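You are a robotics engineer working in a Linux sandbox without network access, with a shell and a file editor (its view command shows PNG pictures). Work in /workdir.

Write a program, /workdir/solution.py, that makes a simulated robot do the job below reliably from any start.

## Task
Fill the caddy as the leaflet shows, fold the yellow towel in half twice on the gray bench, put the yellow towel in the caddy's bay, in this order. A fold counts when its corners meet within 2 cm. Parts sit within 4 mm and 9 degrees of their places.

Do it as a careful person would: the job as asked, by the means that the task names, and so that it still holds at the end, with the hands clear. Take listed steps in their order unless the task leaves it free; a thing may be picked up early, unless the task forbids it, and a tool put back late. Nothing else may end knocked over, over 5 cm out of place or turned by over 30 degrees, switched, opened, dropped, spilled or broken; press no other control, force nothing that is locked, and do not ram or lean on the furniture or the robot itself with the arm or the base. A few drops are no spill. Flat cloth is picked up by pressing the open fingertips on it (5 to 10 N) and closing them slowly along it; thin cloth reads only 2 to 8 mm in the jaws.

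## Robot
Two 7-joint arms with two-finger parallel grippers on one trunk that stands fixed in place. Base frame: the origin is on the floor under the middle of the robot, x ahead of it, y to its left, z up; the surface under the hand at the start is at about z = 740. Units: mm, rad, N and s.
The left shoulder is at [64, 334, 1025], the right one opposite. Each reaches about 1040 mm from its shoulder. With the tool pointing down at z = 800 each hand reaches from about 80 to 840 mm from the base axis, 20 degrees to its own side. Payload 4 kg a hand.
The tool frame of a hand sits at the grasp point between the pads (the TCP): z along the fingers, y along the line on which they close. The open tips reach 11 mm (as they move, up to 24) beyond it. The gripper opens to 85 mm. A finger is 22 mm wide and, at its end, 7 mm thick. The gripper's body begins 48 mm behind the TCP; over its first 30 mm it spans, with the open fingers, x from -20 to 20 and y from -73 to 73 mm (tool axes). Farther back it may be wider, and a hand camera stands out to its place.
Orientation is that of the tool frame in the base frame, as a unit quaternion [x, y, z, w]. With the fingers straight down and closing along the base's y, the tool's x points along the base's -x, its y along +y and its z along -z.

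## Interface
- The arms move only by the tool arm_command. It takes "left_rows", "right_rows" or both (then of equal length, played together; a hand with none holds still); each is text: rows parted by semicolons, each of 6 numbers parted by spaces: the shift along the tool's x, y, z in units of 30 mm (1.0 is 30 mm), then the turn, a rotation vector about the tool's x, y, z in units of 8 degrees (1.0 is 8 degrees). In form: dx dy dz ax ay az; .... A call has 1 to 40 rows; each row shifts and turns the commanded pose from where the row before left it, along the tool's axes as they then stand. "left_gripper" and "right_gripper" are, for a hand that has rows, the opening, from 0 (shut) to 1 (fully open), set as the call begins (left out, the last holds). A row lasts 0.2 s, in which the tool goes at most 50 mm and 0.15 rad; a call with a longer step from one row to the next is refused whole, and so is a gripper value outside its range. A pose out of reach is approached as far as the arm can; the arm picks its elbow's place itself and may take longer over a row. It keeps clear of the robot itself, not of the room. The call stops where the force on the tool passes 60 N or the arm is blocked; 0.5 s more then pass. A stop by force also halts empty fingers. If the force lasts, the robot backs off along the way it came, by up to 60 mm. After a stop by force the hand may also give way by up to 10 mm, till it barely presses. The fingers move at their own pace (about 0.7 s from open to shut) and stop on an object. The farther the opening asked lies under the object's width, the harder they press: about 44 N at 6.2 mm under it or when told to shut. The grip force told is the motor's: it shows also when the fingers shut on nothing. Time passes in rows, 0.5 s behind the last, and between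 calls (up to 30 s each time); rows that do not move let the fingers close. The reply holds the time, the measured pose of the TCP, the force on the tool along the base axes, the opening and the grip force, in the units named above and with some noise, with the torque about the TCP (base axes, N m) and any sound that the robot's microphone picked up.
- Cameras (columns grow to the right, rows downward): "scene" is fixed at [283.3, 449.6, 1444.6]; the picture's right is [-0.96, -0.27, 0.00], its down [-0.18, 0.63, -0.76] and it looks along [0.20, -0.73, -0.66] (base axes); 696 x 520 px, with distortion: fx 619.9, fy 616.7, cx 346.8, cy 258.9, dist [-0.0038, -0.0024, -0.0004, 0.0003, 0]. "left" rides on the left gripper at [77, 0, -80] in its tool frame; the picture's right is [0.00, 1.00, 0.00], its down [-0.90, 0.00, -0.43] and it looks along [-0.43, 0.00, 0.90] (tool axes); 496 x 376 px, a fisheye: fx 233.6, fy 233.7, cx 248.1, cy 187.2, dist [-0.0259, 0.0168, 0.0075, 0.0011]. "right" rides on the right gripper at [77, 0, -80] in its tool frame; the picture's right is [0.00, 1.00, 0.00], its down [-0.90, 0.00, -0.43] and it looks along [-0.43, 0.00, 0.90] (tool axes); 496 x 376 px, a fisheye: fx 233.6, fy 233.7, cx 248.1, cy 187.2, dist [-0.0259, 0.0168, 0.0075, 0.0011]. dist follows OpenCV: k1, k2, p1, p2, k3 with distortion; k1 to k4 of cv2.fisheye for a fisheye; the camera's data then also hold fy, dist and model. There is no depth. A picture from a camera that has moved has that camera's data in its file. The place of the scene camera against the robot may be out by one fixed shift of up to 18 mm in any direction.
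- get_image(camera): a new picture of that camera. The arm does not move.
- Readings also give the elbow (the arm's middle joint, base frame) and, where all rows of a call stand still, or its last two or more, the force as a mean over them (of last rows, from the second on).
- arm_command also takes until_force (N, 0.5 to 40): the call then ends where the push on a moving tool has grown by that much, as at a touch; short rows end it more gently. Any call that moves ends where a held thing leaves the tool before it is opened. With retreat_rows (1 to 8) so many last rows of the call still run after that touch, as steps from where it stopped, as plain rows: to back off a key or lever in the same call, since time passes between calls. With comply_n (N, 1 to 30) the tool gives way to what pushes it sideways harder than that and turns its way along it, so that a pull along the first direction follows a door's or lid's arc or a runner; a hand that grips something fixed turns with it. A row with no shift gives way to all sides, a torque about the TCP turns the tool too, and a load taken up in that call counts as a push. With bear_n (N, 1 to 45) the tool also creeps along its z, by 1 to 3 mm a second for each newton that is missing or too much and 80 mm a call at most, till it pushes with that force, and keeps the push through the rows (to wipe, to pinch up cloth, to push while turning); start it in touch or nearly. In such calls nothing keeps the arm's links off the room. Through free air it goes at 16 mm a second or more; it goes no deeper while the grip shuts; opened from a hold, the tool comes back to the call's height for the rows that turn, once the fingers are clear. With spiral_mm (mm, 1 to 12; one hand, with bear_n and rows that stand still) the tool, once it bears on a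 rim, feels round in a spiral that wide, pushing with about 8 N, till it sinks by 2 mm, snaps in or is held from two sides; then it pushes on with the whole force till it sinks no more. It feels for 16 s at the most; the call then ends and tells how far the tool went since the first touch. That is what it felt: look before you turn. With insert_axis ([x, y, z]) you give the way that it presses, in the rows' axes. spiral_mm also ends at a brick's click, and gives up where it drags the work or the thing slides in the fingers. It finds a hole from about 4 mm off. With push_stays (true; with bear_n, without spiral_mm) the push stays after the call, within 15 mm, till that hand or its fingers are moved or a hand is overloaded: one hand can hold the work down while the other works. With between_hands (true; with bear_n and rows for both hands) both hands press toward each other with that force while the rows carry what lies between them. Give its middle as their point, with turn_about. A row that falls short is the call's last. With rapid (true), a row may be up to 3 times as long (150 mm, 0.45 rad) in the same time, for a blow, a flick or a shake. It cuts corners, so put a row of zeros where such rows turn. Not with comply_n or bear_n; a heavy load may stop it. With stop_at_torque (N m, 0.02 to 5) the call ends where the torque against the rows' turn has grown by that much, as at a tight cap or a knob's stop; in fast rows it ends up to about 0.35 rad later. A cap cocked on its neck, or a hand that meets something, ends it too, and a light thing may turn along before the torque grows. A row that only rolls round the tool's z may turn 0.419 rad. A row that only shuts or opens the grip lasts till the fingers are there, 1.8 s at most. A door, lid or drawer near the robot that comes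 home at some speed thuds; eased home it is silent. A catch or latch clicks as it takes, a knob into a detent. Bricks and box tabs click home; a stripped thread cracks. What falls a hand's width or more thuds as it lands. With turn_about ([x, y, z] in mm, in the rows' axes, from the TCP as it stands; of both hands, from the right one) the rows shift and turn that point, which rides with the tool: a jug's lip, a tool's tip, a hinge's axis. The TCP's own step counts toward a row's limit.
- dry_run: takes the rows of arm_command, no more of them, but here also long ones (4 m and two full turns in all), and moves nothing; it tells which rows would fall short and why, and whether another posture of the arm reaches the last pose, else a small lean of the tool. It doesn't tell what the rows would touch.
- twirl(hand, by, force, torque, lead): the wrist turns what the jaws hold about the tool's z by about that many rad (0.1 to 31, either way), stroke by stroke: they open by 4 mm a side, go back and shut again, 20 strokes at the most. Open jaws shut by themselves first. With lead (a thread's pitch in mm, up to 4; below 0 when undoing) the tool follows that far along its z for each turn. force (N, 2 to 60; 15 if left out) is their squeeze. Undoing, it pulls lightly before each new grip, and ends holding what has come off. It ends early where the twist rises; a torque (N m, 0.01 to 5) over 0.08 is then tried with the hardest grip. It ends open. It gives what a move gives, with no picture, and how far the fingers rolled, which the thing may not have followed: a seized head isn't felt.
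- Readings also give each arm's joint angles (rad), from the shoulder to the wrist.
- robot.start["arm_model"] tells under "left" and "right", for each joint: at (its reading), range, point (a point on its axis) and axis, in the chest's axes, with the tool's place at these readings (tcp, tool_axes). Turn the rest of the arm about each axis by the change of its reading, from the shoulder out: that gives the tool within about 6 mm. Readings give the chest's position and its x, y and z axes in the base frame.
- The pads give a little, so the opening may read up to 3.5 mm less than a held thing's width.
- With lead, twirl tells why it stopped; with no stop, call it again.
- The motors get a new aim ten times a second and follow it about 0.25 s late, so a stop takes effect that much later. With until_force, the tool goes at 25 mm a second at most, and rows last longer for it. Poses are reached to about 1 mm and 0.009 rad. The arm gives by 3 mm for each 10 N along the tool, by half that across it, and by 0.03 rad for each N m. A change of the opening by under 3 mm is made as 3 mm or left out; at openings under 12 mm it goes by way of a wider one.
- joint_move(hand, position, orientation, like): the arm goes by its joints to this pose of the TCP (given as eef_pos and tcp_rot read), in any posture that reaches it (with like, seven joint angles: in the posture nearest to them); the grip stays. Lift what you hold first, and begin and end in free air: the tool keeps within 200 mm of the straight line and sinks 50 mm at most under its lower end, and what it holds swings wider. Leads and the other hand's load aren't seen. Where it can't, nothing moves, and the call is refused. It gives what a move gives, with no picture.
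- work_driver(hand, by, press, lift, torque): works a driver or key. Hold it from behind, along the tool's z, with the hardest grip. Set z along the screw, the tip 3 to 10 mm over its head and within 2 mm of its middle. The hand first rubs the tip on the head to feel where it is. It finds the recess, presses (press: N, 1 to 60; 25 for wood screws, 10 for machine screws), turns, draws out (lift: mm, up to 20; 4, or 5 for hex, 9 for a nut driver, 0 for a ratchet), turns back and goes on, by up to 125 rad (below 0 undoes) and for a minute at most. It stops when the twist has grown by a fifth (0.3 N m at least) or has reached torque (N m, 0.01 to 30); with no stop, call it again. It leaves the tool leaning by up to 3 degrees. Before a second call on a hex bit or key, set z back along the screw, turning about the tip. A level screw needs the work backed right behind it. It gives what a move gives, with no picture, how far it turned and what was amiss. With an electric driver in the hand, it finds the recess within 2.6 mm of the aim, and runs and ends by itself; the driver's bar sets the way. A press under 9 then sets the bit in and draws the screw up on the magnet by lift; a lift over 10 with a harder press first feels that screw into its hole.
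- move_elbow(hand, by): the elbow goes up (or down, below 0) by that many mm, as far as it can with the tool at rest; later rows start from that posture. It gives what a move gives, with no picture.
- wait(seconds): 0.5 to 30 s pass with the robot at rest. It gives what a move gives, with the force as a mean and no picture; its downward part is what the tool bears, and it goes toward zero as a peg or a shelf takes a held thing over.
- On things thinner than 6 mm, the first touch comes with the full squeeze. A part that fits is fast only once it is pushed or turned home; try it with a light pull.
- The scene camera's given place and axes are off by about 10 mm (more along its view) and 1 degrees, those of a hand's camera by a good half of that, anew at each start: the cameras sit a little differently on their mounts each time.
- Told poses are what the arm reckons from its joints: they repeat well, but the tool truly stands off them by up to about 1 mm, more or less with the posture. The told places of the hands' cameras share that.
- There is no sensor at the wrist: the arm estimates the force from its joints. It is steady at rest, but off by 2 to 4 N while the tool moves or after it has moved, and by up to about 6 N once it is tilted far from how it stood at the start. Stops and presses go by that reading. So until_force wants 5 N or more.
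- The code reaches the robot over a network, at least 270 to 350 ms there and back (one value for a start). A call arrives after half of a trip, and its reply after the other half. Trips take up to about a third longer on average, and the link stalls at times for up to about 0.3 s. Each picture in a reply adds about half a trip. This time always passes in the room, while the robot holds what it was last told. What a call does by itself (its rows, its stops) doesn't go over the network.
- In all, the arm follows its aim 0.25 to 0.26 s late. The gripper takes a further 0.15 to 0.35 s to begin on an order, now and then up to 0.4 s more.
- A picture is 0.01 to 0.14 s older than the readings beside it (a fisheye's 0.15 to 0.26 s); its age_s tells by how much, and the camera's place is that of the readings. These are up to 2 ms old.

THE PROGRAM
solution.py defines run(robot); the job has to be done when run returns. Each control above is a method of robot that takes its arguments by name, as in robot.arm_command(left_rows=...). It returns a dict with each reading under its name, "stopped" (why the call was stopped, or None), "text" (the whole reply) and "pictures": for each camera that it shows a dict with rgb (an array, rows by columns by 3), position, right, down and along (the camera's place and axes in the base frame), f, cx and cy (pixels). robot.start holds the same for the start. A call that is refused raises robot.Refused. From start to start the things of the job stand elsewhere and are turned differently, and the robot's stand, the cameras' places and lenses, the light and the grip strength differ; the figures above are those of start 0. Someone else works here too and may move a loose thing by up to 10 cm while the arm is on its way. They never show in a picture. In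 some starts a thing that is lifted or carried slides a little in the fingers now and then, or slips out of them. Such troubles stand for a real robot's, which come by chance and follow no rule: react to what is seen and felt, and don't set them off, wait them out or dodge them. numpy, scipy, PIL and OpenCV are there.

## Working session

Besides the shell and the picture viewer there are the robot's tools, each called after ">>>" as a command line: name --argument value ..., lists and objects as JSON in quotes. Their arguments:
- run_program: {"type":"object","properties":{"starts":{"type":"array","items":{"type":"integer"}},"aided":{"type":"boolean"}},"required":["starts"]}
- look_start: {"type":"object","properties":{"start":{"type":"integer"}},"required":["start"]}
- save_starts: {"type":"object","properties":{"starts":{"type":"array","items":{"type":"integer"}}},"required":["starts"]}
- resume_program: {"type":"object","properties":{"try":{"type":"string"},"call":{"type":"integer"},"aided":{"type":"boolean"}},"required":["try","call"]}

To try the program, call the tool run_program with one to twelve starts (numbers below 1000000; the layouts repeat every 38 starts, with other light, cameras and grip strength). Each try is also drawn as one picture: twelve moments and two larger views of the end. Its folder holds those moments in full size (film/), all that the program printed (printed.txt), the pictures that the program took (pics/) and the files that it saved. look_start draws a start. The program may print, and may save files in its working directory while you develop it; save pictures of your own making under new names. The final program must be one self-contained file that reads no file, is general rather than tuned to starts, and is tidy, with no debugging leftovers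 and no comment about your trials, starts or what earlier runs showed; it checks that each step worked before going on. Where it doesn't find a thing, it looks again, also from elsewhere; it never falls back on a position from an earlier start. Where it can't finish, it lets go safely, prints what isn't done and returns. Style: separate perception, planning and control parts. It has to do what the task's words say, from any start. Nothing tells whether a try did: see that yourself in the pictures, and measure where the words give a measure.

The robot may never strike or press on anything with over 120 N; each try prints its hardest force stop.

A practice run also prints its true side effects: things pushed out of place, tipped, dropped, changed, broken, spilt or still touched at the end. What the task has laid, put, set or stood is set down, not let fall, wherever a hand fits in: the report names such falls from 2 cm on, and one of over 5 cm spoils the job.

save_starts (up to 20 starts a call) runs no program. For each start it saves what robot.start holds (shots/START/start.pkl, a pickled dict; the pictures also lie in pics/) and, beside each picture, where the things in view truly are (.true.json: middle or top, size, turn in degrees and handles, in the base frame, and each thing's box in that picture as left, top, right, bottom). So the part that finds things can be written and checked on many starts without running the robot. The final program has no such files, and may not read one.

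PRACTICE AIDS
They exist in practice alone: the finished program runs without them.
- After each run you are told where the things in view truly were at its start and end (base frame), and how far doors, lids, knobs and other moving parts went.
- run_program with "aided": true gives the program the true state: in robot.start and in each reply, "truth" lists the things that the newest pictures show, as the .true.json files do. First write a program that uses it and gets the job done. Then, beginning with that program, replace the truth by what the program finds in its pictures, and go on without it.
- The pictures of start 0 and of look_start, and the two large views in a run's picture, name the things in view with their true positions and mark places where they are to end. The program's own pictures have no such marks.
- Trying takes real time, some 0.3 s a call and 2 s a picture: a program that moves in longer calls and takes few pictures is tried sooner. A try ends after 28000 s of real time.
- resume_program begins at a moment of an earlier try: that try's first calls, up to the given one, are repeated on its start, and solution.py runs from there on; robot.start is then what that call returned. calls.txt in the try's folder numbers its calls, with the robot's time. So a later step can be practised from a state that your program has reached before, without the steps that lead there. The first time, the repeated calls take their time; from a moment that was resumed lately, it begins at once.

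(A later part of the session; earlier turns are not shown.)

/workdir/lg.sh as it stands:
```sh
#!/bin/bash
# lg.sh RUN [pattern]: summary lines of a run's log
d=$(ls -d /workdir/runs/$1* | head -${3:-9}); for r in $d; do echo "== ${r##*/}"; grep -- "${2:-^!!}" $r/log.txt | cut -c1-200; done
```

```bash
cd /workdir; ./lg.sh 062 "TRIAL\|RESET\|patted\|pre \|panel\|FAILED" | cut -c1-260; cat exp/lab7.py 2>/dev/null | head -5; ls exp
```

```text
== 062_start46
!!   panel#73 f0 m0.38 [582,85] 3 L [264.  264.6] W [292.9 291.7] stray [3,1,2,3] blunt [2,2,2,2] C [[86,-142,3],[90,149,2],[-133,148,2],[-134,-148,1]] [220,223,291,296]
!!   panel#87 f1 m0.34 [591,58] 28 L [294.2 294.1] W [155.9 155.8] stray [1,2,3,1] blunt [1,3,1,2] C [[-148,75,1],[147,77,1],[148,80,8],[-149,76,7]] [6,7]
!!     TRIAL#97 c8/16 [12, 55] F [12,11] w [3.6, 5.2] [2.8, 4.8] near [16,17] far [-16,-16] off [0,0] MISS
!!   panel#103 f1 m3.20 [592,57] 29 L [262.  262.6] W [155.7 154.3] stray [2,1,3,1] blunt [2,2,2,2] C [[-133,75,1],[132,77,1],[132,79,8],[-132,77,6]] [5,7]
!!   RESET [4.3, 3.2] 131 129
!!   panel#118 f1 m0.61 [597,42] 29 L [297.3 289.7] W [153.2 152.7] stray [4,3,4,2] blunt [3,5,1,3] C [[-150,74,1],[146,74,1],[149,75,8],[-148,71,3]] [5,8]
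!!     TRIAL#126 c4/16 [20, 26] F [18,20] w [3.2, 3.6] [3.2, 2.0] near [17,17] far [-17,-17] off [2,3] ok
!!       pre [57.3, 59.2] [0,5,4,0]
!!     TRIAL#139 c12/16 [12, 26, 20] F [12,12] w [2.0, 4.1] [2.0, 3.6] near [10,11] far [-2,-21] off [4,2] MISS
!!   panel#145 f1 m3.12 [593,43] 28 L [273.8 262.8] W [153.7 154. ] stray [5,3,5,4] blunt [6,4,3,3] C [[-134,80,1],[139,75,1],[122,82,5],[-129,68,3]] [13,19]
!!   RESET [6.4, 11.2] 131 131
!!   panel#166 f1 m0.51 [593,27] 33 L [295.5 291.6] W [154.1 153.4] stray [3,3,2,2] blunt [2,5,1,2] C [[-150,76,1],[143,77,1],[147,77,8],[-147,70,3]] [7,8]
!!   patted [1,1,8,3] [1,1,6,3] [1,1,5,3]
!!     TRIAL#186 c6/16 [30, 26] F [29,23] w [3.6, 88.1] [2.8, 88.1] near [19,24] far [-20,-22] off [3,4] MISS
!!   panel#192 f1 m1.99 [590,29] 33 L [284.9 274.1] W [157.  150.7] stray [4,3,5,2] blunt [2,5,1,1] C [[-144,74,1],[140,77,1],[141,78,6],[-136,74,3]] [5,8]
!!   RESET [7.1, 3.2] 137 131
!!   panel#210 f1 m1.72 [593,44] 28 L [297.9 293.3] W [158.1 141.3] stray [6,7,5,3] blunt [2,9,1,6] C [[-154,62,1],[140,79,1],[147,79,5],[-147,66,1]] [8,8]
!!     TRIAL#218 c10/16 [12, 55] F [12,12] w [4.1, 2.4] [3.2, 2.4] near [17,19] far [-23,-28] off [7,7] ok
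!!   panel#224 f1 m3.65 [594,41] 31 L [257.5 262.3] W [154.7 149.8] stray [5,4,6,2] blunt [1,7,1,4] C [[-133,70,1],[125,79,1],[128,80,6],[-124,74,1]] [6,9]
!!   RESET [7.1, 3.2] 131 131
!!   panel#242 f1 m0.69 [596,46] 29 L [295.9 288.7] W [153.6 152.9] stray [5,4,4,3] blunt [3,5,1,2] C [[-150,73,1],[145,75,1],[149,75,7],[-144,71,3]] [7,7]
!!     TRIAL#250 c7/16 [20, 26] F [20,17] w [8.0, 2.4] [6.0, 1.5] near [18,18] far [-15,-16] off [6,4] ok
!! FAILED 
== 062_start58
!!   panel#74 f0 m2.85 [460,83] 7 L [277.1 266.3] W [268.7 305.6] stray [6,10,26,7] blunt [5,2,12,3] C [[77,-149,3],[126,140,6],[-126,152,3],[-146,-142,1]] [223,253,293,294]
!!   panel#94 f0 m0.68 [456,85] -1 L [283.4 281.3] W [295.3 294. ] stray [1,4,4,1] blunt [1,1,7,2] C [[-138,-143,1],[-144,147,4],[112,146,6],[112,-149,3]] [250,256,290,294]
!!   panel#115 f1 m0.48 [478,58] 29 L [296.6 292.5] W [157.4 157. ] stray [2,3,2,2] blunt [4,4,1,1] C [[-144,77,2],[150,78,4],[147,75,2],[-150,76,1]] [5,6]
!!     TRIAL#121 c8/16 [30, 26] F [28,30] w [2.8, 5.9] [2.5, 3.6] near [16,16] far [-21,-19] off [5,3] MISS
!!   panel#127 f1 m1.69 [478,57] 30 L [286.5 277.1] W [156. 154.] stray [4,3,4,2] blunt [3,5,1,1] C [[-140,75,2],[142,77,4],[140,76,2],[-145,74,1]] [3,5]
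!!   RESET [2.8, 2.8] 139 130
!!   panel#145 f1 m0.58 [474,52] 28 L [296.2 293. ] W [160.1 157.7] stray [3,4,1,4] blunt [5,4,1,1] C [[-145,56,3],[147,63,4],[144,78,3],[-150,77,1]] [16,22]
!!     TRIAL#153 c4/16 [12, 55] F [12,12] w [5.9, 3.1] [2.5, 3.1] near [19,12] far [-14,-13] off [6,3] MISS
!!   panel#159 f1 m2.01 [471,49] 28 L [276.1 273.9] W [160.9 150.4] stray [5,1,6,4] blunt [6,3,2,0] C [[-128,63,3],[137,63,4],[135,78,3],[-142,75,1]] [15,19]
!!   RESET [2.5, 4.5] 137 131
!!   panel#174 f1 m3.38 [476,36] 36 L [292.8 295.8] W [177.1 155.7] stray [4,4,3,5] blunt [7,4,2,2] C [[-142,59,3],[149,49,4],[146,85,1],[-148,75,1]] [18,36]
!!   panel#253 f0 m3.71 [467,98] -4 L [279.9 291. ] W [290.4 316.3] stray [7,7,5,6] blunt [1,10,6,5] C [[-136,-156,12],[139,-145,17],[147,156,12],[-131,157,1]] [275,279,302,313]
!! FAILED 
== 062_start67
!!   panel#52 f0 m3.91 [517,69] -6 L [277.9 286.3] W [288.9 290.8] stray [7,3,6,4] blunt [4,3,2,1] C [[-135,147,4],[-140,-145,13],[127,-148,4],[116,148,13]] [250,267,291,296]
!!   panel#69 f0 m0.38 [518,47] 0 L [283.2 283. ] W [293.9 294. ] stray [1,1,3,1] blunt [1,1,2,1] C [[115,144,9],[111,-147,9],[-142,-149,1],[-142,148,1]] [253,257,291,297]
!!   panel#83 f1 m0.56 [539,16] 28 L [297.1 292.8] W [155.  157.1] stray [2,2,1,2] blunt [3,4,2,1] C [[146,76,2],[-149,76,1],[-149,77,2],[149,76,4]] [1,4]
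!!       pre [59.6, 61.6] [-11,13,12,-11]
!!     TRIAL#94 c8/16 [12, 26, 20] F [13,12] w [3.6, 4.0] [3.6, 3.6] near [28,30] far [-31,-31] off [0,3] ok
!!     TRIAL#100 c4/16 [30, 26] F [28,31] w [2.3, 4.0] [2.3, 3.6] near [18,17] far [1,0] off [3,4] MISS
!!   RESET [2.9, 2.9] 118 131
!!   panel#121 f1 m1.56 [541,7] 28 L [302.6 292.4] W [148.5 155.9] stray [10,11,3,6] blunt [8,15,1,1] C [[152,68,2],[-140,73,2],[-151,56,3],[143,69,4]] [10,20]
!!     TRIAL#131 c12/16 [12, 55] F [12,12] w [6.5, 5.6] [2.9, 4.3] near [14,18] far [-11,-13] off [11,10] ok
!!     TRIAL#137 c6/16 [20, 26] F [21,20] w [7.6, 4.9] [2.9, 2.3] near [8,9] far [-11,-10] off [7,12] ok
!!   panel#143 f1 m3.39 [547,8] 32 L [274.  260.1] W [155.  151.9] stray [8,8,4,5] blunt [8,10,1,0] C [[139,71,3],[-126,78,2],[-133,64,2],[130,71,5]] [10,15]
!!   RESET [4.9, 2.9] 130 130
!!   panel#158 f1 m1.44 [543,8] 28 L [301.9 289.6] W [148.4 156. ] stray [10,10,4,4] blunt [6,14,4,1] C [[150,70,2],[-142,72,2],[-153,54,3],[143,71,4]] [8,21]
!!       pre [58.9, 58.3] [-8,10,11,-7]
!!     TRIAL#169 c10/16 [12, 26, 20] F [12,11] w [4.0, 3.2] [4.0, 2.9] near [21,25] far [-14,-18] off [11,8] ok
!!   panel#175 f1 m3.99 [548,9] 26 L [274.3 254.1] W [153.6 154.2] stray [9,9,8,4] blunt [7,13,3,1] C [[134,72,2],[-130,72,2],[-137,55,3],[124,73,5]] [11,18]
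!!   RESET [5.2, 3.2] 127 130
!!   panel#190 f1 m1.25 [544,1] 30 L [292.7 290.3] W [154.6 146. ] stray [8,9,3,5] blunt [8,8,2,1] C [[148,72,2],[-116,76,3],[-148,66,1],[146,70,4]] [3,33]
!!     TRIAL#198 c7/16 [30, 26] F [29,26] w [3.2, 3.6] [2.3, 3.6] near [-5,31] far [-19,-21] off [32,2] MISS
!!   panel#204 f1 m1.99 [546,2] 30 L [274.1 276.3] W [152.4 152.3] stray [3,4,3,2] blunt [5,6,1,1] C [[138,74,2],[-134,74,3],[-129,77,2],[135,75,3]] [3,6]
!!   RESET [2.9, 2.9] 138 131
!!   panel#219 f1 m1.07 [545,9] 29 L [299.4 286.1] W [150.4 153. ] stray [6,7,5,5] blunt [7,11,4,1] C [[150,69,2],[-143,71,4],[-150,61,4],[147,68,4]] [3,12]
!!     TRIAL#227 c11/16 [12, 55] F [12,12] w [4.0, 4.0] [2.9, 4.0] near [17,31] far [-18,-20] off [7,3] MISS
!! FAILED 
== 062_start69
!!   panel#121 f0 m1.37 [465,127] -2 L [291.3 292.2] W [303.3 314.6] stray [7,3,6,8] blunt [8,3,4,6] C [[140,-152,17],[-144,-157,3],[-146,158,1],[135,151,19]] [281,284,303,315]
!!   panel#138 f0 m0.62 [475,120] 0 L [249.1 247.8] W [314.9 312. ] stray [5,6,3,1] blunt [2,6,2,1] C [[-126,-158,1],[80,-155,4],[81,157,3],[-123,158,3]] [204,206,312,316]
!!   panel#153 f1 m1.11 [479,78] 28 L [314.1 318.3] W [146.6 144.7] stray [4,7,8,2] blunt [5,5,10,1] C [[-159,69,3],[-159,69,1],[159,71,1],[157,69,4]] [2,4]
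!!   panel#230 f0 m0.92 [459,129] -5 L [257.6 277.9] W [289.7 291.5] stray [6,3,6,6] blunt [9,6,3,3] C [[82,143,5],[121,-132,15],[-137,-146,1],[-127,136,17]] [210,260,279,284]
!!   panel#246 f1 m0.57 [478,82] 28 L [295.6 289.9] W [155.  156.5] stray [4,3,2,3] blunt [4,6,1,1] C [[147,74,3],[-132,62,6],[-148,76,1],[135,73,18]] [19,22]
!! FAILED 
LIMIT = 590
SCENES = {69: '061_start69', 67: '061_start67', 58: '061_start58', 46: '058_start46'}
VARIANTS = [dict(F=20, inset=26), dict(F=12, inset=26, pre=20), dict(F=30, inset=26), dict(F=12, inset=55)]
def run(robot):
    spy = Spy(robot); rig = Rig(spy)
_fh.py
_par.py
_th.py
_tw.py
data1.py
fill.py
full.py
lab1.py
lab2.py
lab3.py
lab4.py
lab5.py
lab6.py
lab7.py
par2.py
prof.py
q.py
q_trials.py
steps.py
t1.py
t10.py
t11.py
t2.py
t3.py
t4.py
t5.py
t6.py
t7.py
t8.py
t9.py
tr.py
tw.py
```

```bash
cd /workdir; cat exp/lab7.py; cat src/46_fold.py
```

```text
LIMIT = 590
SCENES = {69: '061_start69', 67: '061_start67', 58: '061_start58', 46: '058_start46'}
VARIANTS = [dict(F=20, inset=26), dict(F=12, inset=26, pre=20), dict(F=30, inset=26), dict(F=12, inset=55)]
def run(robot):
    spy = Spy(robot); rig = Rig(spy)
    def reset(self):
        o = self.look(self.place, 330, 5); p = o.panel(28)
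        edge, half = pair_pinch(p.corners[3], p.corners[2])
        holds = self.pair(half - 14)
        self.pinch(holds, edge.moved(-11, lean=-2), FOLD_PINCH)
        w = [a.width for a in self.arms]
        length = self.sheet[0] / 2 - 10
        stations = laying(Station(self.site.at(228, 68, 8), -62, -30), length, trail=25)
        self.convey(holds, turning(edge, stations[0], 0), settle=0)
        h = self.tauten(self.sheet[1] - 28)
        self.lay(self.pair(h), stations, 16)
        self.rest(self.left)
        log('!!   RESET', w, round(half), round(h))
        return self.look(at_height(stations[-1].moved(-length / 2).point, BENCH_Z), 330, 5).panel(28)
    def pat(self, panel):
        C = corners(spy); top = C[C[:, 2].argmax()]; arm = self.right; zs = [I(C[:, 2] - BENCH_Z)]
        if top[2] < BENCH_Z + 8: return
        st = Station(at_height(top + 8 * unit(panel.middle - top), BENCH_Z), panel.direction); h = Hold(0, 90)
        arm.go(h.pose(arm.reach, st.moved(up=40)), Relief(self.scene), 0)
        for rows in (3, 39):
            self.press({arm: h.pressing(arm.reach, st, 0)}, 12); arm.hold_still(rows, bear_n=12)
            arm.shift(35 * UP, settle=2); zs.append(I(corners(spy)[:, 2] - BENCH_Z))
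        log('!!   patted', *zs); arm.shift(50 * UP, settle=0)
    def trial(self, panel, c, n, v):
        cell = self.sheet[1] / n; F = Pose(panel.middle, rot_z(panel.direction)); L = F.local(corners(spy))
        near, far = L[:, 0] < 0, L[:, 0] > 0
        x = 0 if 2 * c == n else L[near, 0].mean() + c * cell if 2 * c < n else L[far, 0].mean() - (n - c) * cell
        start, half = middle_pinch(panel); start = start.moved(x); op = FOLD_PINCH
        holds = {self.left: Hold(half - v['inset'], 90, -2.5 if v['inset'] < 40 else -8), self.right: Hold(9 - half, -90, -8 if v['inset'] < 40 else -12)}
        first = 80 if 'pre' in v else op
        for arm in (self.right, self.left):
            goal = holds[arm].pose(arm.reach, start.moved(up=45), first)
            if distance(arm.pose.p, goal.p) > 170 or arm.pose.p[2] > 900: arm.go(goal, Relief(self.scene), first)
        def down(op, force):
            poses = {a: h.pressing(a.reach, start, op) for a, h in holds.items()}
            rig.move({a: [p.shifted(25 * UP), p] for a, p in poses.items()}, 20, op, 0)
            rig.play({a: [a.aim] * 7 for a in poses}, settle=0, bear_n=force)
        if 'pre' in v:
            down(80, v['F']); rig.play({a: [a.aim] for a in holds}, 80 - v['pre'], 0, bear_n=v['F'])
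            rig.move({a: [a.aim.shifted(35 * UP)] for a in holds}, 20, settle=0); op = 38
            log('!!       pre', [a.width for a in self.arms], I((F.local(corners(spy)) - L)[:, 0])); rig.play({a: [a.aim] for a in holds}, op, 0)
        down(op, v['F']); f0 = [a.force[2] for a in self.arms]
        rig.play({a: [a.aim] for a in holds}, 0, 0, bear_n=v['F']); w0 = [a.width for a in self.arms]
        rig.move({a: [a.aim.shifted(14 * UP)] for a in holds}, settle=0)
        self.squeeze(list(holds))
        D = F.local(corners(spy)) - L; diff = np.ptp(D[near, 0]) + np.ptp(D[far, 0])
        log(f'!!     TRIAL#{spy.n} c{c}/{n}', list(v.values()), 'F', I(f0), 'w', w0, [a.width for a in self.arms], 'near', I(D[near, 0]), 'far', I(D[far, 0]), 'off', I([np.ptp(L[near, 0]), np.ptp(L[far, 0])]), 'MISS' if diff > 14 or self.left.width < 2.9 else 'ok')
        ok = diff <= 14 and self.left.width >= 2.9
        rig.play({a: [a.aim] for a in holds}, 30, 0); rig.move({a: [a.aim.shifted(40 * UP)] for a in holds}, 20, settle=0)
        return ok
    def fold_strip(self, panel):
        n = 16 if self.sheet[1] < 305 else 18; k = list(SCENES).index(START); since = []
        for c in (8, 4, 12, 6, 10, 7, 11, 3, 9, 5, 13):
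            if spy.last['time'] > LIMIT: raise Enough()
            if any(abs(c - s) < 4 for s in since) or -9 in since:
                rig.move({a: [a.aim.shifted(40 * UP)] for a in self.arms}, settle=0); self.rest(self.left)
                panel = reset(self); since = []
                if misfit(panel, self.sheet, 1, 0) > 2.5: self.folds = 0; return
                if c in (6, 7): pat(self, panel)
            ok = trial(self, panel, c + (n - 16) // 2, n, VARIANTS[k % len(VARIANTS)]); k += 1
            since += [c] if ok else [-9]
        raise Enough()
    Folder.fold_strip = fold_strip
    towel_hook(spy, 30, LIMIT)
    try:
        scene = load_scene(rig, SCENES[START]); folder = Folder(rig, scene)
        folder.fold_and_stow()
    except (Trouble, Enough) as t: print('FAILED', t)
# ============================================================================
# Control: folding the towel and stowing it
# ============================================================================

class Folder:
    """Opens the towel out, folds it and lays it in the bay; each step is chosen from a new look at it."""

    def __init__(self, rig, scene):
        self.rig, self.scene = rig, scene
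        self.arms = self.left, self.right = rig.left, rig.right
        self.place = scene.caddy.apply(vec(40, 230, 0))  # where the towel is expected
        self.sheet = TOWEL  # its length and width, the way round that it last lay flat
        self.flap = 0.0     # how much of its far end was turned back in laying it
        self.folds = 0
        self.openings = 0   # how often it has been opened out
        self.layings = 0    # how often it may still be laid anew before it is opened out again
        self.crease_inset = 14  # how far behind the last crease the leading finger sets down to pick it up

    @property
    def site(self):
        return Site(self.scene)

    def fold_and_stow(self):
        troubles = 0
        for _ in range(40):
            try:
                if troubles > 1:
                    troubles = 0
                    self.fetch()
                elif self.advance():
                    return
                troubles = 0
            except (Trouble, self.rig.robot.Refused) as trouble:
                print(f"towel: {trouble}")
                troubles += 1
                self.let_go()
        raise Trouble("the towel could not be folded and laid in the bay")

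    def advance(self):
        """Look at the towel and take the step that it calls for; True once it lies folded in the bay."""
        self.rest(self.left)
        if self.folds == 2:
            watch_caddy(self.right, self.scene)
        outline, caddy = self.look(self.place, (400, 330, 270)[self.folds], (3, 5, 11)[self.folds]), self.scene.caddy
        if self.folds == 2 and lies_in_bay(outline, caddy) and self.is_neat(outline.panel(caddy.yaw - 90), 2, 1.4):
            return True
        panel, hem = outline.panel(10), best_hem(outline, {arm.side: arm.reach for arm in self.arms})
        while self.folds and not self.is_neat(panel, self.folds):
            self.folds -= 1
        if caddy_gaps(outline.border, caddy).min() < 0:
            self.fetch()
        elif self.folds == 2:
            self.stow(panel)
        elif self.folds == 1:
            self.fold_strip(panel)
        elif self.is_neat(panel, 0):
            self.fold_sheet(panel)
        elif self.layings and outline.area > 0.58 * np.prod(TOWEL) and hem.flaw < 70:
            self.lay_anew(hem)
        else:
            self.open_out(outline)
        return False

    def is_neat(self, panel, folds, limit=1.0):
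        return misfit(panel, self.sheet, folds, self.flap) < limit + 0.1 * max(self.openings - 2, 0)

    def clear_caddy(self):
        """Take the towel away if it lies on the caddy or close by it."""
        if caddy_gaps(self.look(self.place, 380, 15).border, self.scene.caddy).min() < 20:
            self.fetch()

    # ---- the steps

    def fetch(self):
        """Take the towel from wherever it lies and draw it out on the site."""
        arm, site = self.right, self.site
        self.rest(self.left)
        self.folds = self.layings = 0
        outline = self.look(self.place, 380, 15)
        self.lift_heap(arm, outline, heap_tip(outline, self.scene))
        self.lay({arm: Hold(facing=70)}, trailing(site.at(75, 220), site.at(330, 60)), 40)
        self.place = site.at(200, 140)

    def open_out(self, outline):
        """Get two opposite corners in hand, then two neighbouring ones, and lay the towel flat by these."""
        site = self.site
        self.place = site.at(200, 170)
        self.openings += 1
        holds = self.pair(min(self.take_opposite_corners(outline) + 50, 385) / 2, -90)
        self.convey(holds, [Station(site.at(100, 170, 310))] + laying(Station(site.at(290, 200, 12)), 200)[6:])
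        self.release([self.right], 40)
        triangle = self.look(site.at(130, 200), 270, 3, whole=False)
        edge, half = pair_pinch(self.fingertips(self.left), triangle.farthest_along(195))
        holds = {self.left: Hold(half - 7, 90, 20), self.right: Hold(7 - half, 90)}
        self.pinch({self.right: holds[self.right]}, edge.moved(11, lean=2), FOLD_PINCH)
        self.lay_flat(holds, edge, 250)
        self.flap, self.layings = 0.0, 3

    def take_opposite_corners(self, outline):
        """Hang the towel from one hand and catch its lowest corner with the other, by turns; tells the last length."""
        tip, top = heap_tip(outline, self.scene), self.site.overhead
        holder = self.left if tip[1] > self.site.at(0, 170)[1] else self.right
        self.rest(self.rig.other(holder))
        self.lift_heap(holder, outline, tip)
        length = self.catch_lowest(self.rig.other(holder))
        for share in (0.75, 0.7, 0.68, 0.68):
            holder = self.hand_over(holder, length)
            length = self.catch_lowest(self.rig.other(holder))
            if length > share * np.hypot(*TOWEL):
                middle = top - length / 2 * UP
                self.convey({arm: level_hold(arm.side, length / 2 - 20) for arm in self.arms},
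                            wheeling(middle, at_height(middle, 1120), (90 * SIDES[holder.side], 0)), 40)
                return length
        raise Trouble("no two opposite corners were found")

    def lift_heap(self, arm, outline, tip):
        station, hold = tip_pinch(outline, tip, 28, 20)
        self.pinch({arm: hold}, station, FOLD_PINCH)
        self.convey({arm: Hold()}, [Station(station.point + 380 * UP)], 40)

    def catch_lowest(self, arm):
        """Grip the lowest tip of the towel that hangs from the other hand; tells how far below that hand it was."""
        holder, hold, top = self.rig.other(arm), level_hold(arm.side), self.site.overhead
        ahead, aside = heading(hold.facing + 180), heading(hold.facing + 90)
        for turn, depth, bite in ((0, 25, 5), (-25, 32, 11), (18, 36, 19)):
            self.convey({holder: level_hold(holder.side)}, [Station(top, turn * SIDES[holder.side])], 40, 4)
            views, stand = [], top - 170 * ahead
            for offset in (0, 85, -85):
                length = hanging_length(views[0], top) if views else 350
                station = Station(stand + offset * aside + (42 - length) * UP)
                arm.go(hold.pose(arm.reach, station), Relief(self.scene), FULL_OPENING)
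                views.append(arm.look())
            tip = hanging_tip(views, top, bite)
            if tip is None or tip[2] > top[2] - 190:
                continue
            way = tip + (stand - tip) @ ahead * ahead, tip - 65 * ahead, tip + depth * ahead
            level, before, there = (hold.pose(arm.reach, Station(point)) for point in way)
            arm.move(level, before, there, step=30)
            arm.set_opening(0)
            self.squeeze([arm])
            if self.has_cloth(arm):
                return distance(top, arm.pose.apply(FINGERTIPS))
            arm.move(before, opening=FULL_OPENING)
        raise Trouble("its lowest corner could not be caught")

    def hand_over(self, holder, length):
        """Bring the lower hand to the top, and let the towel hang from it alone; tells that hand."""
        sign, top, half = SIDES[holder.side], self.site.overhead, min(length / 2 - 25, 150)
        self.convey({arm: level_hold(arm.side, half) for arm in self.arms},
                    wheeling(top - length / 2 * UP, top + rot_x(-58 * sign) @ vec(0, sign * half, 0),
                             (90 * sign, -58 * sign)), 40)
        holder.set_opening(FULL_OPENING)
        holder.move(holder.aim.backed(55), settle=0)
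        return self.rig.other(holder)

    def pair(self, half, right_facing=90):
        return {self.left: Hold(half, 90), self.right: Hold(-half, right_facing)}

    def lay_anew(self, hem):
        """Take a spread towel by the ends of a side, hang it and lay it flat."""
        holds = {arm: hem.holds[arm.side] for arm in self.arms}
        self.flap, self.layings = HEM_INSET, self.layings - 1
        self.pinch(holds, hem.station, FOLD_PINCH)
        self.lay_flat(holds, hem.station, 228)

    def lay_flat(self, holds, start, length):
        """Hang the towel by the ends of a hem and lay it in the near right corner of the site."""
        self.convey(holds, turning(start, Station(self.site.at(100, 170, 335)), 0.3), 35, 0)
        half = self.tauten(max(TOWEL) - 12)
        holds = {arm: replace(hold, aside=SIDES[arm.side] * half) for arm, hold in holds.items()}
        self.place = self.site.at(180, 22 + half)
        self.lay(holds, laying(Station(self.site.at(302, 22 + half, 12), 0, -25), length, 25), 16)

    def tauten(self, span):
        """Draw the hands apart, to a span at most, until the cloth between them is taut; tells half their distance."""
        across = self.fingertips(self.left) - self.fingertips(self.right)
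        shift = (span * unit(across) - across) / 2
        self.rig.move({arm: [arm.aim.shifted(SIDES[arm.side] * shift)] for arm in self.arms}, 2, until_force=6)
        return distance(*map(self.fingertips, self.arms)) / 2 - 2

    def fold_sheet(self, panel):
        """Lift the towel by the middles of two sides, so that it hangs double, and lay it along the site."""
        self.sheet = sheet_size(panel)
        start, half = middle_pinch(panel)
        start = start.moved((self.sheet[0] - 2 - panel.lengths.mean()) / 2)
        holds = {self.left: Hold(half - 13, 90), self.right: Hold(13 - half, 90)}
        self.pinch(holds, start, FOLD_PINCH)
        self.lay_doubled(holds, start, Station(self.site.at(228, 68, 8), -62, -30), self.sheet[0] / 2 - 20)

    def fold_strip(self, panel):
        """Do the same with the halved towel, whose crease lies on the right.

        Pinching the crease first raises a ridge in both layers, by which the left hand then gets the lower one too.
        """
        start, half = middle_pinch(panel)
        holds = {self.left: Hold(half - 26, 90, -2.5), self.right: Hold(9 - half, -90, -8)}
        self.pinch({self.right: holds[self.right]}, start, FOLD_PINCH, 10)
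        for _ in range(3):
            self.pinch({self.left: holds[self.left]}, start, RIDGE_PINCH, 10)
            if self.left.width >= FOUR_LAYERS:
                break
            self.smooth(self.left, RIDGE_PINCH)
            self.right.shift(15 * UP)
        else:
            self.folds = 0
            raise Trouble("the left hand did not get both layers")
        self.lay_doubled(holds, start, Station(self.site.at(205, 115, 8), 0, -30), (self.sheet[1] - FOLD_PINCH) / 2)

    def stow(self, panel):
        """Pinch all layers by the last crease, draw the towel into the bay and smooth the pleat out again."""
        arm, sweep = self.right, 2 - WIDE_PINCH / 2
        lead = panel.lengths.mean() / 2 - self.crease_inset - WIDE_PINCH / 2 + sweep
        holds, start = {arm: Hold(0, 90)}, Station(panel.middle, panel.direction).moved(lead)
        self.pinch(holds, start.moved(-sweep), WIDE_PINCH, 10, sweep)
        stations = [start.moved(up=14)]
        if arm.width < EIGHT_LAYERS and self.crease_inset > 0:
            self.crease_inset = -4
        else:
            self.place, stations = self.scene.caddy.apply(BAY_MIDDLE), stowing(start, self.scene.caddy, lead)
        self.unpleat(holds, stations)

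    def unpleat(self, holds, stations):
        """Take the pinched towel through stations, and draw its pleat out flat with the leading fingertip."""
        arm, last = self.right, stations[-1]
        self.convey(holds, stations + [last.moved(lean=-15)], 13)
        self.press({arm: arm.aim.shifted(-16 * UP)}, 6)
        arm.hold_still(1, WIDE_PINCH, bear_n=6)
        self.rig.play({arm: between(arm.aim, arm.aim.shifted(35 * heading(last.direction)), 7)}, bear_n=6)
        arm.shift(80 * UP, step=20, settle=0)

    # ---- looking and handling

    def look(self, point, height, thickness, whole=True):
        """The towel's outline, seen from over a point and, if need be, from elsewhere too."""
        arm, views = self.right, []
        elsewhere = [self.site.at(200, 200), self.scene.caddy.p, self.site.at(100, 0), self.site.at(300, 100)]
        for _ in range(6):
            arm.go(overlook(arm.reach, at_height(point, BENCH_Z + height)), Relief(self.scene), FULL_OPENING)
            views.append(arm.look())
            outline = find_towel(views, self.scene, thickness)
            if outline is None and elsewhere:
                point, height = elsewhere.pop(0), 400
            elif outline is not None and whole and len(outline.cut) and len(views) < 4:
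                point = (outline.cut.mean(axis=0) + outline.middle) / 2
            elif outline is not None:
                self.place = outline.middle
                return outline
        raise Trouble("the towel was not found")

    def rest(self, arm):
        pose = rest_pose(arm.reach, self.site, arm.side)
        if not arm.is_at(pose):
            arm.go(pose, Relief(self.scene))

    @staticmethod
    def fingertips(arm):
        return at_height(arm.pose.apply(FINGERTIPS), BENCH_Z)

    @staticmethod
    def has_cloth(arm):
        return 0.3 < arm.width < 16

    def pinch(self, holds, station, opening, force=7, sweep=0.0):
        """Pinch the cloth at a station; a hand that misses it tries again with its fingers wider apart."""
        for arm in sorted(holds, key=lambda arm: arm is self.left):
            arm.go(holds[arm].pose(arm.reach, station.moved(up=75), opening), Relief(self.scene), opening)
        empty = list(holds)
        for width in np.maximum(opening, (0, 44, WIDE_PINCH)):
            self.gather({arm: holds[arm].pressing(arm.reach, station, width) for arm in empty},
                        width, force, sweep * heading(station.direction))
            empty = [arm for arm in empty if not self.has_cloth(arm)]
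            if not empty:
                self.rig.move({arm: [arm.aim.shifted(14 * UP)] for arm in holds}, settle=0)
                return
        self.release([arm for arm in self.arms if arm in holds or self.has_cloth(arm)], opening)
        raise Trouble("the fingers did not catch it")

    def gather(self, poses, opening, force, sweep):
        """Press the open fingertips on the cloth and close them along it, shifting by `sweep` meanwhile."""
        self.rig.move({arm: [pose.shifted(45 * UP)] for arm, pose in poses.items()}, 30, opening, 0)
        self.press(poses, force)
        rows = round(opening / 4.4) if sweep.any() else 1
        self.rig.play({arm: between(arm.aim, arm.aim.shifted(sweep), rows) for arm in poses}, 0, bear_n=force)
        for arm in poses:
            if arm.width > (5.5, 5.5, 10)[self.folds]:
                self.unjam(arm)
        self.squeeze(list(poses))

    def press(self, poses, force):
        """Lower hands toward poses until they touch, and on until they bear with a force."""
        self.rig.move({arm: [pose] for arm, pose in poses.items()}, until_force=force + 3)
        self.rig.play({arm: [arm.aim] * 6 for arm in poses}, settle=0, bear_n=force)

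    def smooth(self, arm, opening):
        """Draw a pleat out flat by pressing the fingertips down and opening them along the cloth, then rise."""
        self.press({arm: arm.aim.shifted(-14 * UP)}, 7)
        arm.hold_still(1, opening, bear_n=7)
        arm.shift(70 * UP, step=20, settle=0)

    @staticmethod
    def unjam(arm):
        """Tip over a pleat that stands crosswise between the pads and holds them apart."""
        upright = arm.aim
        tipped = upright.turned(rot_vector(0.24 * upright.R[:, 0]), upright.apply(FINGERTIPS)).shifted(3 * UP)
        arm.move(tipped, opening=18)
        arm.set_opening(0)
        arm.move(upright, settle=0)

    def squeeze(self, arms):
        """Ease and shut the fingers again where the cloth has yielded and left them without force."""
        for _ in range(2):
            slack = {arm: [arm.aim] for arm in arms if arm.grip_force < 10}
            for opening in (4.5, 0) if slack else ():
                self.rig.play(slack, opening, 0)

    def convey(self, holds, stations, step=28.0, settle=1):
        """Take held cloth through stations."""
        paths = {arm: [hold.pose(arm.reach, station) for station in stations] for arm, hold in holds.items()}
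        stopped = self.rig.move(paths, step, settle=settle)
        if stopped or not all(arm.is_at(path[-1]) for arm, path in paths.items()):
            raise Trouble(f"the hands did not get it to its place: {stopped or 'out of reach'}")
        if not all(self.has_cloth(arm) for arm in holds):
            raise Trouble("it slipped from the fingers")

    def lay(self, holds, stations, opening):
        self.convey(holds, stations)
        self.release(list(holds), opening)

    def lay_doubled(self, holds, start, last, length):
        """Lift the cloth until it hangs double and so long, let it come to rest, and lay it up to the last station."""
        stations = laying(last, length, trail=25)
        self.folds, self.layings = self.folds + 1, 0
        self.place = at_height(last.moved(-length / 2).point, BENCH_Z)
        self.lay(holds, turning(start, stations[0], 0) + stations, 16)

    def release(self, arms, opening):
        """Open the fingers, draw them out of the cloth and rise."""
        self.rig.play({arm: [arm.aim] for arm in arms}, opening, 0)
        paths = {}
        for arm in arms:
            clear = arm.pose.backed(35).apply(FINGERTIPS)
            paths[arm] = [leaned(arm.reach, point, arm.pose.R, FINGERTIPS) for point in (clear, clear + 60 * UP)]
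        self.rig.move(paths, 15, settle=0)

    def let_go(self):
        """Open the fingers and withdraw, after laying on the site whatever hangs from them."""
        holder = next(filter(self.has_cloth, self.arms), None)
        for arm in self.arms:
            if arm is not holder and not arm.is_at(rest_pose(arm.reach, self.site, arm.side)):
                self.release([arm], 60)
                self.rest(arm)
        if holder:
            self.place = self.site.at(170, 150)
            height = np.clip(holder.pose.p[2] - BENCH_Z, 150, 330)
            self.lay({holder: Hold(facing=45)}, [Station(self.site.at(110, 170, height)),
                                                 Station(self.site.at(260, 130, 25))], 60)
```

```bash
cd /workdir; cat src/36_cloth.py; cat src/50_job.py
```

```text
# ============================================================================
# Planning: handling the towel
# ============================================================================

FINGERTIPS = vec(0, 0, fingertip_reach(0))
# After no, one and two folds: by how much a side may be too long, too short or bent, and a corner blunt.
TOLERANCES = ((8, 10, 9, 10), (5.5, 10, 7.5, 10), (7.5, 15, 9, 11))
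RUN_UP = 125.0  # hanging cloth first grazes the bench this far, so that its hem trails and does not tuck under
HEM_INSET = 36.0  # a pleat this far from a hem flattens again by the hem's weight
RIDGE_PINCH, FOLD_PINCH, WIDE_PINCH = 37.0, 42.0, 80.0
FOUR_LAYERS, EIGHT_LAYERS = 3.0, 3.8  # the least that they read in the jaws


class Site:
    """The free part of the bench left of the caddy; places on it count from its near right corner."""

    def __init__(self, scene):
        front, _, _, left = scene.bench
        x, y = CADDY_HALF
        caddy = scene.caddy.apply(box_corners(-x, x, -y, y, 0, 0))[:, 1].max()
        self.corner = vec(max(front, 280), max(caddy + 45, min(-60, left - 490)), BENCH_Z)

    def at(self, ahead, aside, height=0.0):
        return self.corner + (ahead, aside, height)

    @property
    def overhead(self):
        """Where a hand holds the towel up so that it hangs clear of everything."""
        return vec(520, self.corner[1] + 120, 1395)


@dataclass(frozen=True)
class Station:
    """A point on the way of held cloth, and the way it faces there."""
    point: np.ndarray
    direction: float = 0.0
    lean: float = 0.0  # how far the fingers lean that way
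    bank: float = 0.0  # how steeply the line from the right hand to the left one rises

    def moved(self, ahead=0.0, up=0.0, lean=None):
        point = self.point + ahead * heading(self.direction) + up * UP
        return Station(point, self.direction, self.lean if lean is None else lean)


@dataclass(frozen=True)
class Hold:
    """How a hand stands to a station: how far to its left, with its camera on which side, and leaning toward that."""
    aside: float = 0.0
    facing: float = 0.0
    splay: float = 0.0

    def pose(self, reach, station, opening=0.0, slack=0.14, evenness=0.7):
        R = rot_z(station.direction) @ rot_y(-station.lean) @ hand_down(self.facing, self.splay)
        point = station.point + rot_z(station.direction) @ rot_x(station.bank) @ vec(0, self.aside, 0)
        return leaned(reach, point, R, fingertip_reach(opening) * UP, slack, evenness)

    def pressing(self, reach, station, opening):
        """The pose in which both open fingertips are about to bear on the cloth."""
        return self.pose(reach, station.moved(up=8), opening, 0.05, 5)


def leaned(reach, point, R, offset, slack=0.14, evenness=0.7):
    """A tool pose that has its point `offset` at a point, with axes R or tilted as little as the arm needs.

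    A tilt that lifts one finger above the other counts `evenness` times as much as one that does not.
    """
    angles = np.radians(np.arange(-60, 61, 3))
    tilts = np.array(list(itertools.product(angles, angles)))
    closing = unit(at_height(R[:, 1], 0))
    axes = Rotation.from_rotvec(tilts @ [np.cross(closing, UP), closing]).as_matrix() @ R
    places = point - axes @ offset
    lack = np.maximum(slack - reach.slack(*reach.joints(places, axes)), 0)
    best = (np.hypot(evenness * tilts[:, 0], tilts[:, 1]) + 14 * lack).argmin()
    return Pose(places[best], axes[best])


def overlook(reach, camera):
    """A pose of the right hand from which its camera looks down from a place."""
    return leaned(reach, camera, hand_down(80, 10), CAMERA_AT, 0.2)


def rest_pose(reach, site, side):
    """Where a hand waits while the other works on the site."""
    station = Station(site.at(120, 500, 250), 60) if side == "left" else Station(site.at(100, -230, 300), -20)
    return Hold().pose(reach, station)


def level_hold(side, half=0.0):
    """The hold of a hand that reaches in from its own side with level fingers, its camera underneath."""
    return Hold(SIDES[side] * half, 105 * SIDES[side], -85)


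def tip_pinch(outline, tip, inset, facing):
    """The station and hold that pinch a tip of the cloth, with the camera about on the side `facing`."""
    inward = outline.inward(tip)
    return Station(tip + inset * heading(inward), inward), Hold(facing=90 if wrap(facing - inward) > 0 else -90)


def pair_pinch(left, right):
    """The station between two points, facing across the line through them, and half their distance."""
    return Station((left + right) / 2, wrap(bearing(left - right) - 90)), distance(left, right) / 2


def middle_pinch(panel):
    """The station in the middle of a panel, facing along it, and half its width there."""
    return Station(panel.middle, panel.direction), panel.widths.mean() / 2


@dataclass
class Hem:
    """A side of a spread towel: how little it looks like a true edge, and how to take it."""
    flaw: float
    station: Station
    holds: dict


def hems(outline):
    """Its near and its right side, each between the tips that stick out farthest toward its ends."""
    for ends, facing, doubt in (((135, -140), 90, 0), ((-140, -45), -90, 8)):
        tips = [outline.farthest_along(direction) for direction in ends]
        edge, half = pair_pinch(*tips)
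        bend = np.abs((outline.stretch(*tips) - edge.point) @ heading(edge.direction)).max()
        flaw = np.abs(np.subtract(TOWEL, 2 * half + 3)).min() + bend + doubt
        holds = {side: Hold(sign * (half - 12), facing) for side, sign in SIDES.items()}
        yield Hem(flaw, edge.moved(HEM_INSET), holds)


def best_hem(outline, reaches):
    """The soundest side that both hands can take with their fingers well upright."""
    def cost(hem):
        poses = [hem.holds[side].pose(reach, hem.station) for side, reach in reaches.items()]
        return hem.flaw + 1.5 * max(180 - tilt_of(pose) for pose in poses)

    return min(hems(outline), key=cost)


def caddy_gaps(points, caddy):
    """How far points lie outside the caddy; below 0 inside it."""
    local = np.abs(caddy.local(points)[:, :2]) - CADDY_HALF
    return np.where(local.max(axis=1) > 0, np.linalg.norm(np.maximum(local, 0), axis=1), local.max(axis=1))


def lies_in_bay(outline, caddy):
    x, y, _ = caddy.local(outline.border).T
    inside = x.min() > INSERT_END - 8 and x.max() < CADDY_HALF[0] + 2 and np.abs(y).max() < CADDY_HALF[1] + 2
    return inside and 0.19 < outline.area / np.prod(TOWEL) < 0.3


def heap_tip(outline, scene):
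    """A point that sticks out of a heap, away from the caddy's walls and the bench's edge, and toward the right arm."""
    room = np.minimum(np.abs(caddy_gaps(outline.border, scene.caddy)), outline.border[:, 0] - scene.bench[0] + 35)
    out = outline.border - outline.middle
    score = np.linalg.norm(out, axis=1) + 0.3 * out @ heading(200) + 4 * np.minimum(room, 50)
    return outline.border[score.argmax()]


def trailing(start, end):
    """Stations that hang cloth from one hand over a point, then draw it out along the bench toward another."""
    direction = bearing(end - start)
    last = Station(end, direction).moved(up=15)
    return [Station(start, direction).moved(up=450), last.moved(-25, 10), last]


def wheeling(start, end, banks):
    """Stations that wheel two hands round each other, while their middle goes from one point to another."""
    count = int(abs(banks[1] - banks[0]) / 20) + 2
    return [Station(point, bank=bank) for point, bank in zip(np.linspace(start, end, count), np.linspace(*banks, count))][1:]


def laying(last, length, spare=0.0, trail=0.0):
    """Stations that lay hanging cloth of a length, or up to `spare` more, flat on the bench up to the last one.

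    It first hangs still for a moment, from fingers that lean back by `trail`.
    """
    first = last.moved(-length - spare - RUN_UP, length + spare + 18, -trail)
    return [*[first.moved(up=15)] * 6, first, last.moved(-length, length - 38, -trail),
            last.moved(-length / 2, length / 2 - 25, (last.lean - trail) / 2), last.moved(-25, 3), last]


def turning(start, end, early):
    """Stations that lift cloth at one station and turn it on its way to another; the share `early` while it rises."""
    turn = wrap(end.direction - start.direction)
    shares = np.linspace(early, 1, int(abs(turn) / 30) + 2)[:-1]
    first = at_height(start.point, end.point[2])
    return [start.moved(up=40, lean=0),
            *(Station(first + (end.point - first) * s, start.direction + turn * s) for s in shares), end]


def stowing(start, caddy, lead):
    """Stations that turn the folded towel on the bench and draw it over the caddy's left wall into the bay.

    The fingers hold it `lead` ahead of its middle.
    """
    def in_caddy(x, y, z, direction, lean=0.0):
        return Station(caddy.apply(vec(x, y, z)), caddy.yaw + direction, lean)

    entry = in_caddy(25, 225, 22, -72)
    turn = wrap(entry.direction - start.direction)
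    first, last = (station.moved(-lead - 30).point for station in (start, entry))
    swing = [Station(at_height(first + (last - first) * s, entry.point[2]), start.direction + turn * s ** 1.5)
             .moved(lead + 30) for s in np.linspace(0, 1, 6)]
    x = BAY_MIDDLE[0]
    return swing + [in_caddy(x - 20, 195, 55, -76), in_caddy(x, 125, 60, -86), in_caddy(x, 70, 55, -90),
                    in_caddy(x, -11 - lead, 34, -90, 15), in_caddy(x, -16 - lead, 16, -90, 15)]


def sheet_size(panel):
    """The towel's length and width, the way round that it lies."""
    return TOWEL if panel.widths.mean() < np.mean(TOWEL) else TOWEL[::-1]


def misfit(panel, sheet, folds, flap):
    """How far a panel is from a sheet folded so many times, turned a quarter each time; up to 1 it is neat.

    A side that is too long shows layers that do not meet; one that is a little short may only be puffed up.
    An unfolded sheet may have a flap turned back, which falls open when it is lifted.
    """
    longer, shorter, stray, blunt = TOLERANCES[folds]
    length, width = (sheet_size(panel), (sheet[1], sheet[0] / 2), (sheet[1] / 2, sheet[0] / 2))[folds]
    if folds == 0:
        length = np.clip(panel.lengths, length - 1.4 * flap, length - flap)
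    excess = np.r_[panel.lengths - length, panel.widths - width]
    return max(excess.max() / longer, -excess.min() / shorter, panel.strays.max() / stray, panel.blunts.max() / blunt)


# ============================================================================
# The job
# ============================================================================

def run(robot):
    rig = Rig(robot)
    undone = ["filling the caddy", "folding the towel and laying it in the bay"]
    try:
        scene, views = survey(rig)
        folder = Folder(rig, scene)
        folder.clear_caddy()
        find_parts(rig.right, scene, views)
        Packer(rig.right, scene).fill()
        undone.pop(0)
        folder.fold_and_stow()
        undone.pop(0)
    except (Trouble, robot.Refused) as trouble:
        print(f"Not done: {' and '.join(undone)} ({trouble}).")
    withdraw(rig)
    if not undone:
        print("Done: the caddy is filled and the folded towel lies in its bay.")


def withdraw(rig):
    """Leave both hands empty and clear of everything."""
    for arm in (rig.left, rig.right):
        try:
            if arm.holds():
                arm.move(arm.pose.at_height(BENCH_Z), until_force=8)
                arm.set_opening(min(arm.width + 16, FULL_OPENING))
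            rise_and_park(arm)
        except (Trouble, rig.robot.Refused) as trouble:
            print(f"The {arm.side} arm is not parked: {trouble}.")
```

```bash
cd /workdir; cat exp/_th.py; cat lg.sh; ls runs | tail -40 | tr '\n' ' '
```

```text
def print(*a): log('!!', *a); builtins.print(*a)
def corners(spy): return np.array(spy.truth['yellow towel']['own_corners'], float)
def spread(spy):
    C = corners(spy); return round(max(distance(a, b) for a in C for b in C))
def I(a): return str(np.round(a).astype(int).tolist()).replace(', ', ',')
class Enough(Exception): pass
def towel_hook(spy, limit=99, until=9999):
    count = [0]
    def before(name):
        f = getattr(Folder, name)
        def g(self, *a, **k):
            count[0] += 1
            if count[0] > limit or spy.last['time'] > until: raise Enough()
            log('!! STEP', name, f'#{spy.n} t{spy.last["time"]}'); return f(self, *a, **k)
        setattr(Folder, name, g)
    for n in ('fetch', 'open_out', 'lay_anew', 'fold_sheet', 'fold_strip', 'stow'): before(n)
    def looked(self, o, *a, **k):
        sc = self.scene
        pickle.dump(dict(bench=sc.bench, frames=[(f.p, f.R) for f in (sc.caddy, sc.board, sc.leaflet)], mount=self.right.mount), open('scene.pkl', 'wb'))
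        if 'yellow towel' not in spy.truth: return
        C = corners(spy); p = o.panel(10)
        m = misfit(p, self.sheet, self.folds, self.flap)
        if m < 5:
            F = Pose(p.middle, rot_z(p.direction)); L = F.local(C)
            pairs = sorted(distance(a, b) for a, b in itertools.combinations(C, 2))
            log(f'!!   panel#{spy.n} f{self.folds} m{m:.2f}', I(p.middle[:2]), round(p.direction), 'L', p.lengths, 'W', p.widths, 'stray', I(p.strays), 'blunt', I(p.blunts), 'C', I(L), I([pairs[:4], pairs[:2], pairs[-1:]][self.folds]))
        else: log(f'!!   look#{spy.n}', f'area {o.area / np.prod(TOWEL):.2f}', 'cut', len(o.cut), 'flaws', I([h.flaw for h in hems(o)]), 'C', I(C - self.site.corner))
    wrapm(Folder, 'look', looked)
    def pinched(self, r, holds, station, *a, **k):
        if 'yellow towel' not in spy.truth: return
        C = corners(spy)
        log('!!   pinch', *[f"{arm.side[0]} w{arm.width} at{I(self.fingertips(arm)[:2] - self.site.corner[:2])} corner {min(distance(c, arm.pose.apply(FINGERTIPS)) for c in C):.0f}" for arm in holds])
    wrapm(Folder, 'pinch', pinched)
    wrapm(Folder, 'gather', lambda self, r, poses, op, *a: all(self.has_cloth(arm) for arm in poses) or log(f'!!   MISS#{spy.n} op{op}', *[f'{arm.side[0]} w{arm.width} lean{180 - tilt_of(arm.pose):.0f}' for arm in poses]))
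    def caught(self, r, arm):
        C = corners(spy); k = np.argmin([distance(c, arm.pose.p) for c in C])
        log(f'!!   caught {arm.side[0]} w{arm.width} L{r:.0f} corner{k}', I(arm.pose.local(C[k])), 'z', I(C[:, 2]))
    wrapm(Folder, 'catch_lowest', caught)
    f = hanging_tip
    def tip(views, top, bite):
        t = f(views, top, bite); C = corners(spy); log('!!   tip', None if t is None else I(t - top), 'true', I(C[C[:, 2].argmin()] - top)); return t
    globals()['hanging_tip'] = tip
def load_scene(rig, run):
    d = pickle.load(open(f'/workdir/runs/{run}/scene.pkl', 'rb')); rig.right.mount = d['mount']
    return Scene(d['bench'], *[Pose(*f) for f in d['frames']])
#!/bin/bash
# lg.sh RUN [pattern]: summary lines of a run's log
d=$(ls -d /workdir/runs/$1* | head -${3:-9}); for r in $d; do echo "== ${r##*/}"; grep -- "${2:-^!!}" $r/log.txt | cut -c1-200; done
047_start13 047_start22 047_start29 047_start3 048_start10 048_start20 048_start21 048_start33 049_start20 050_start20 051_start20 052_start20 053_start20 054_start39 054_start42 054_start46 054_start54 055_start20 056_start41 056_start48 056_start51 056_start59 057_start41 057_start48 057_start51 057_start59 058_start42 058_start45 058_start46 058_start59 059_start59 060_start46 061_start43 061_start58 061_start67 061_start69 062_start46 062_start58 062_start67 062_start69 
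```

```bash
cd /workdir; for r in runs/061_start67 runs/061_start58; do echo == $r; grep -n "" $r/printed.txt | sed -n '1,400p' | awk '/fold_strip/{f=1} f{print}' | cut -c1-230 | head -60; done
```

```text
== runs/061_start67
== runs/061_start58
```

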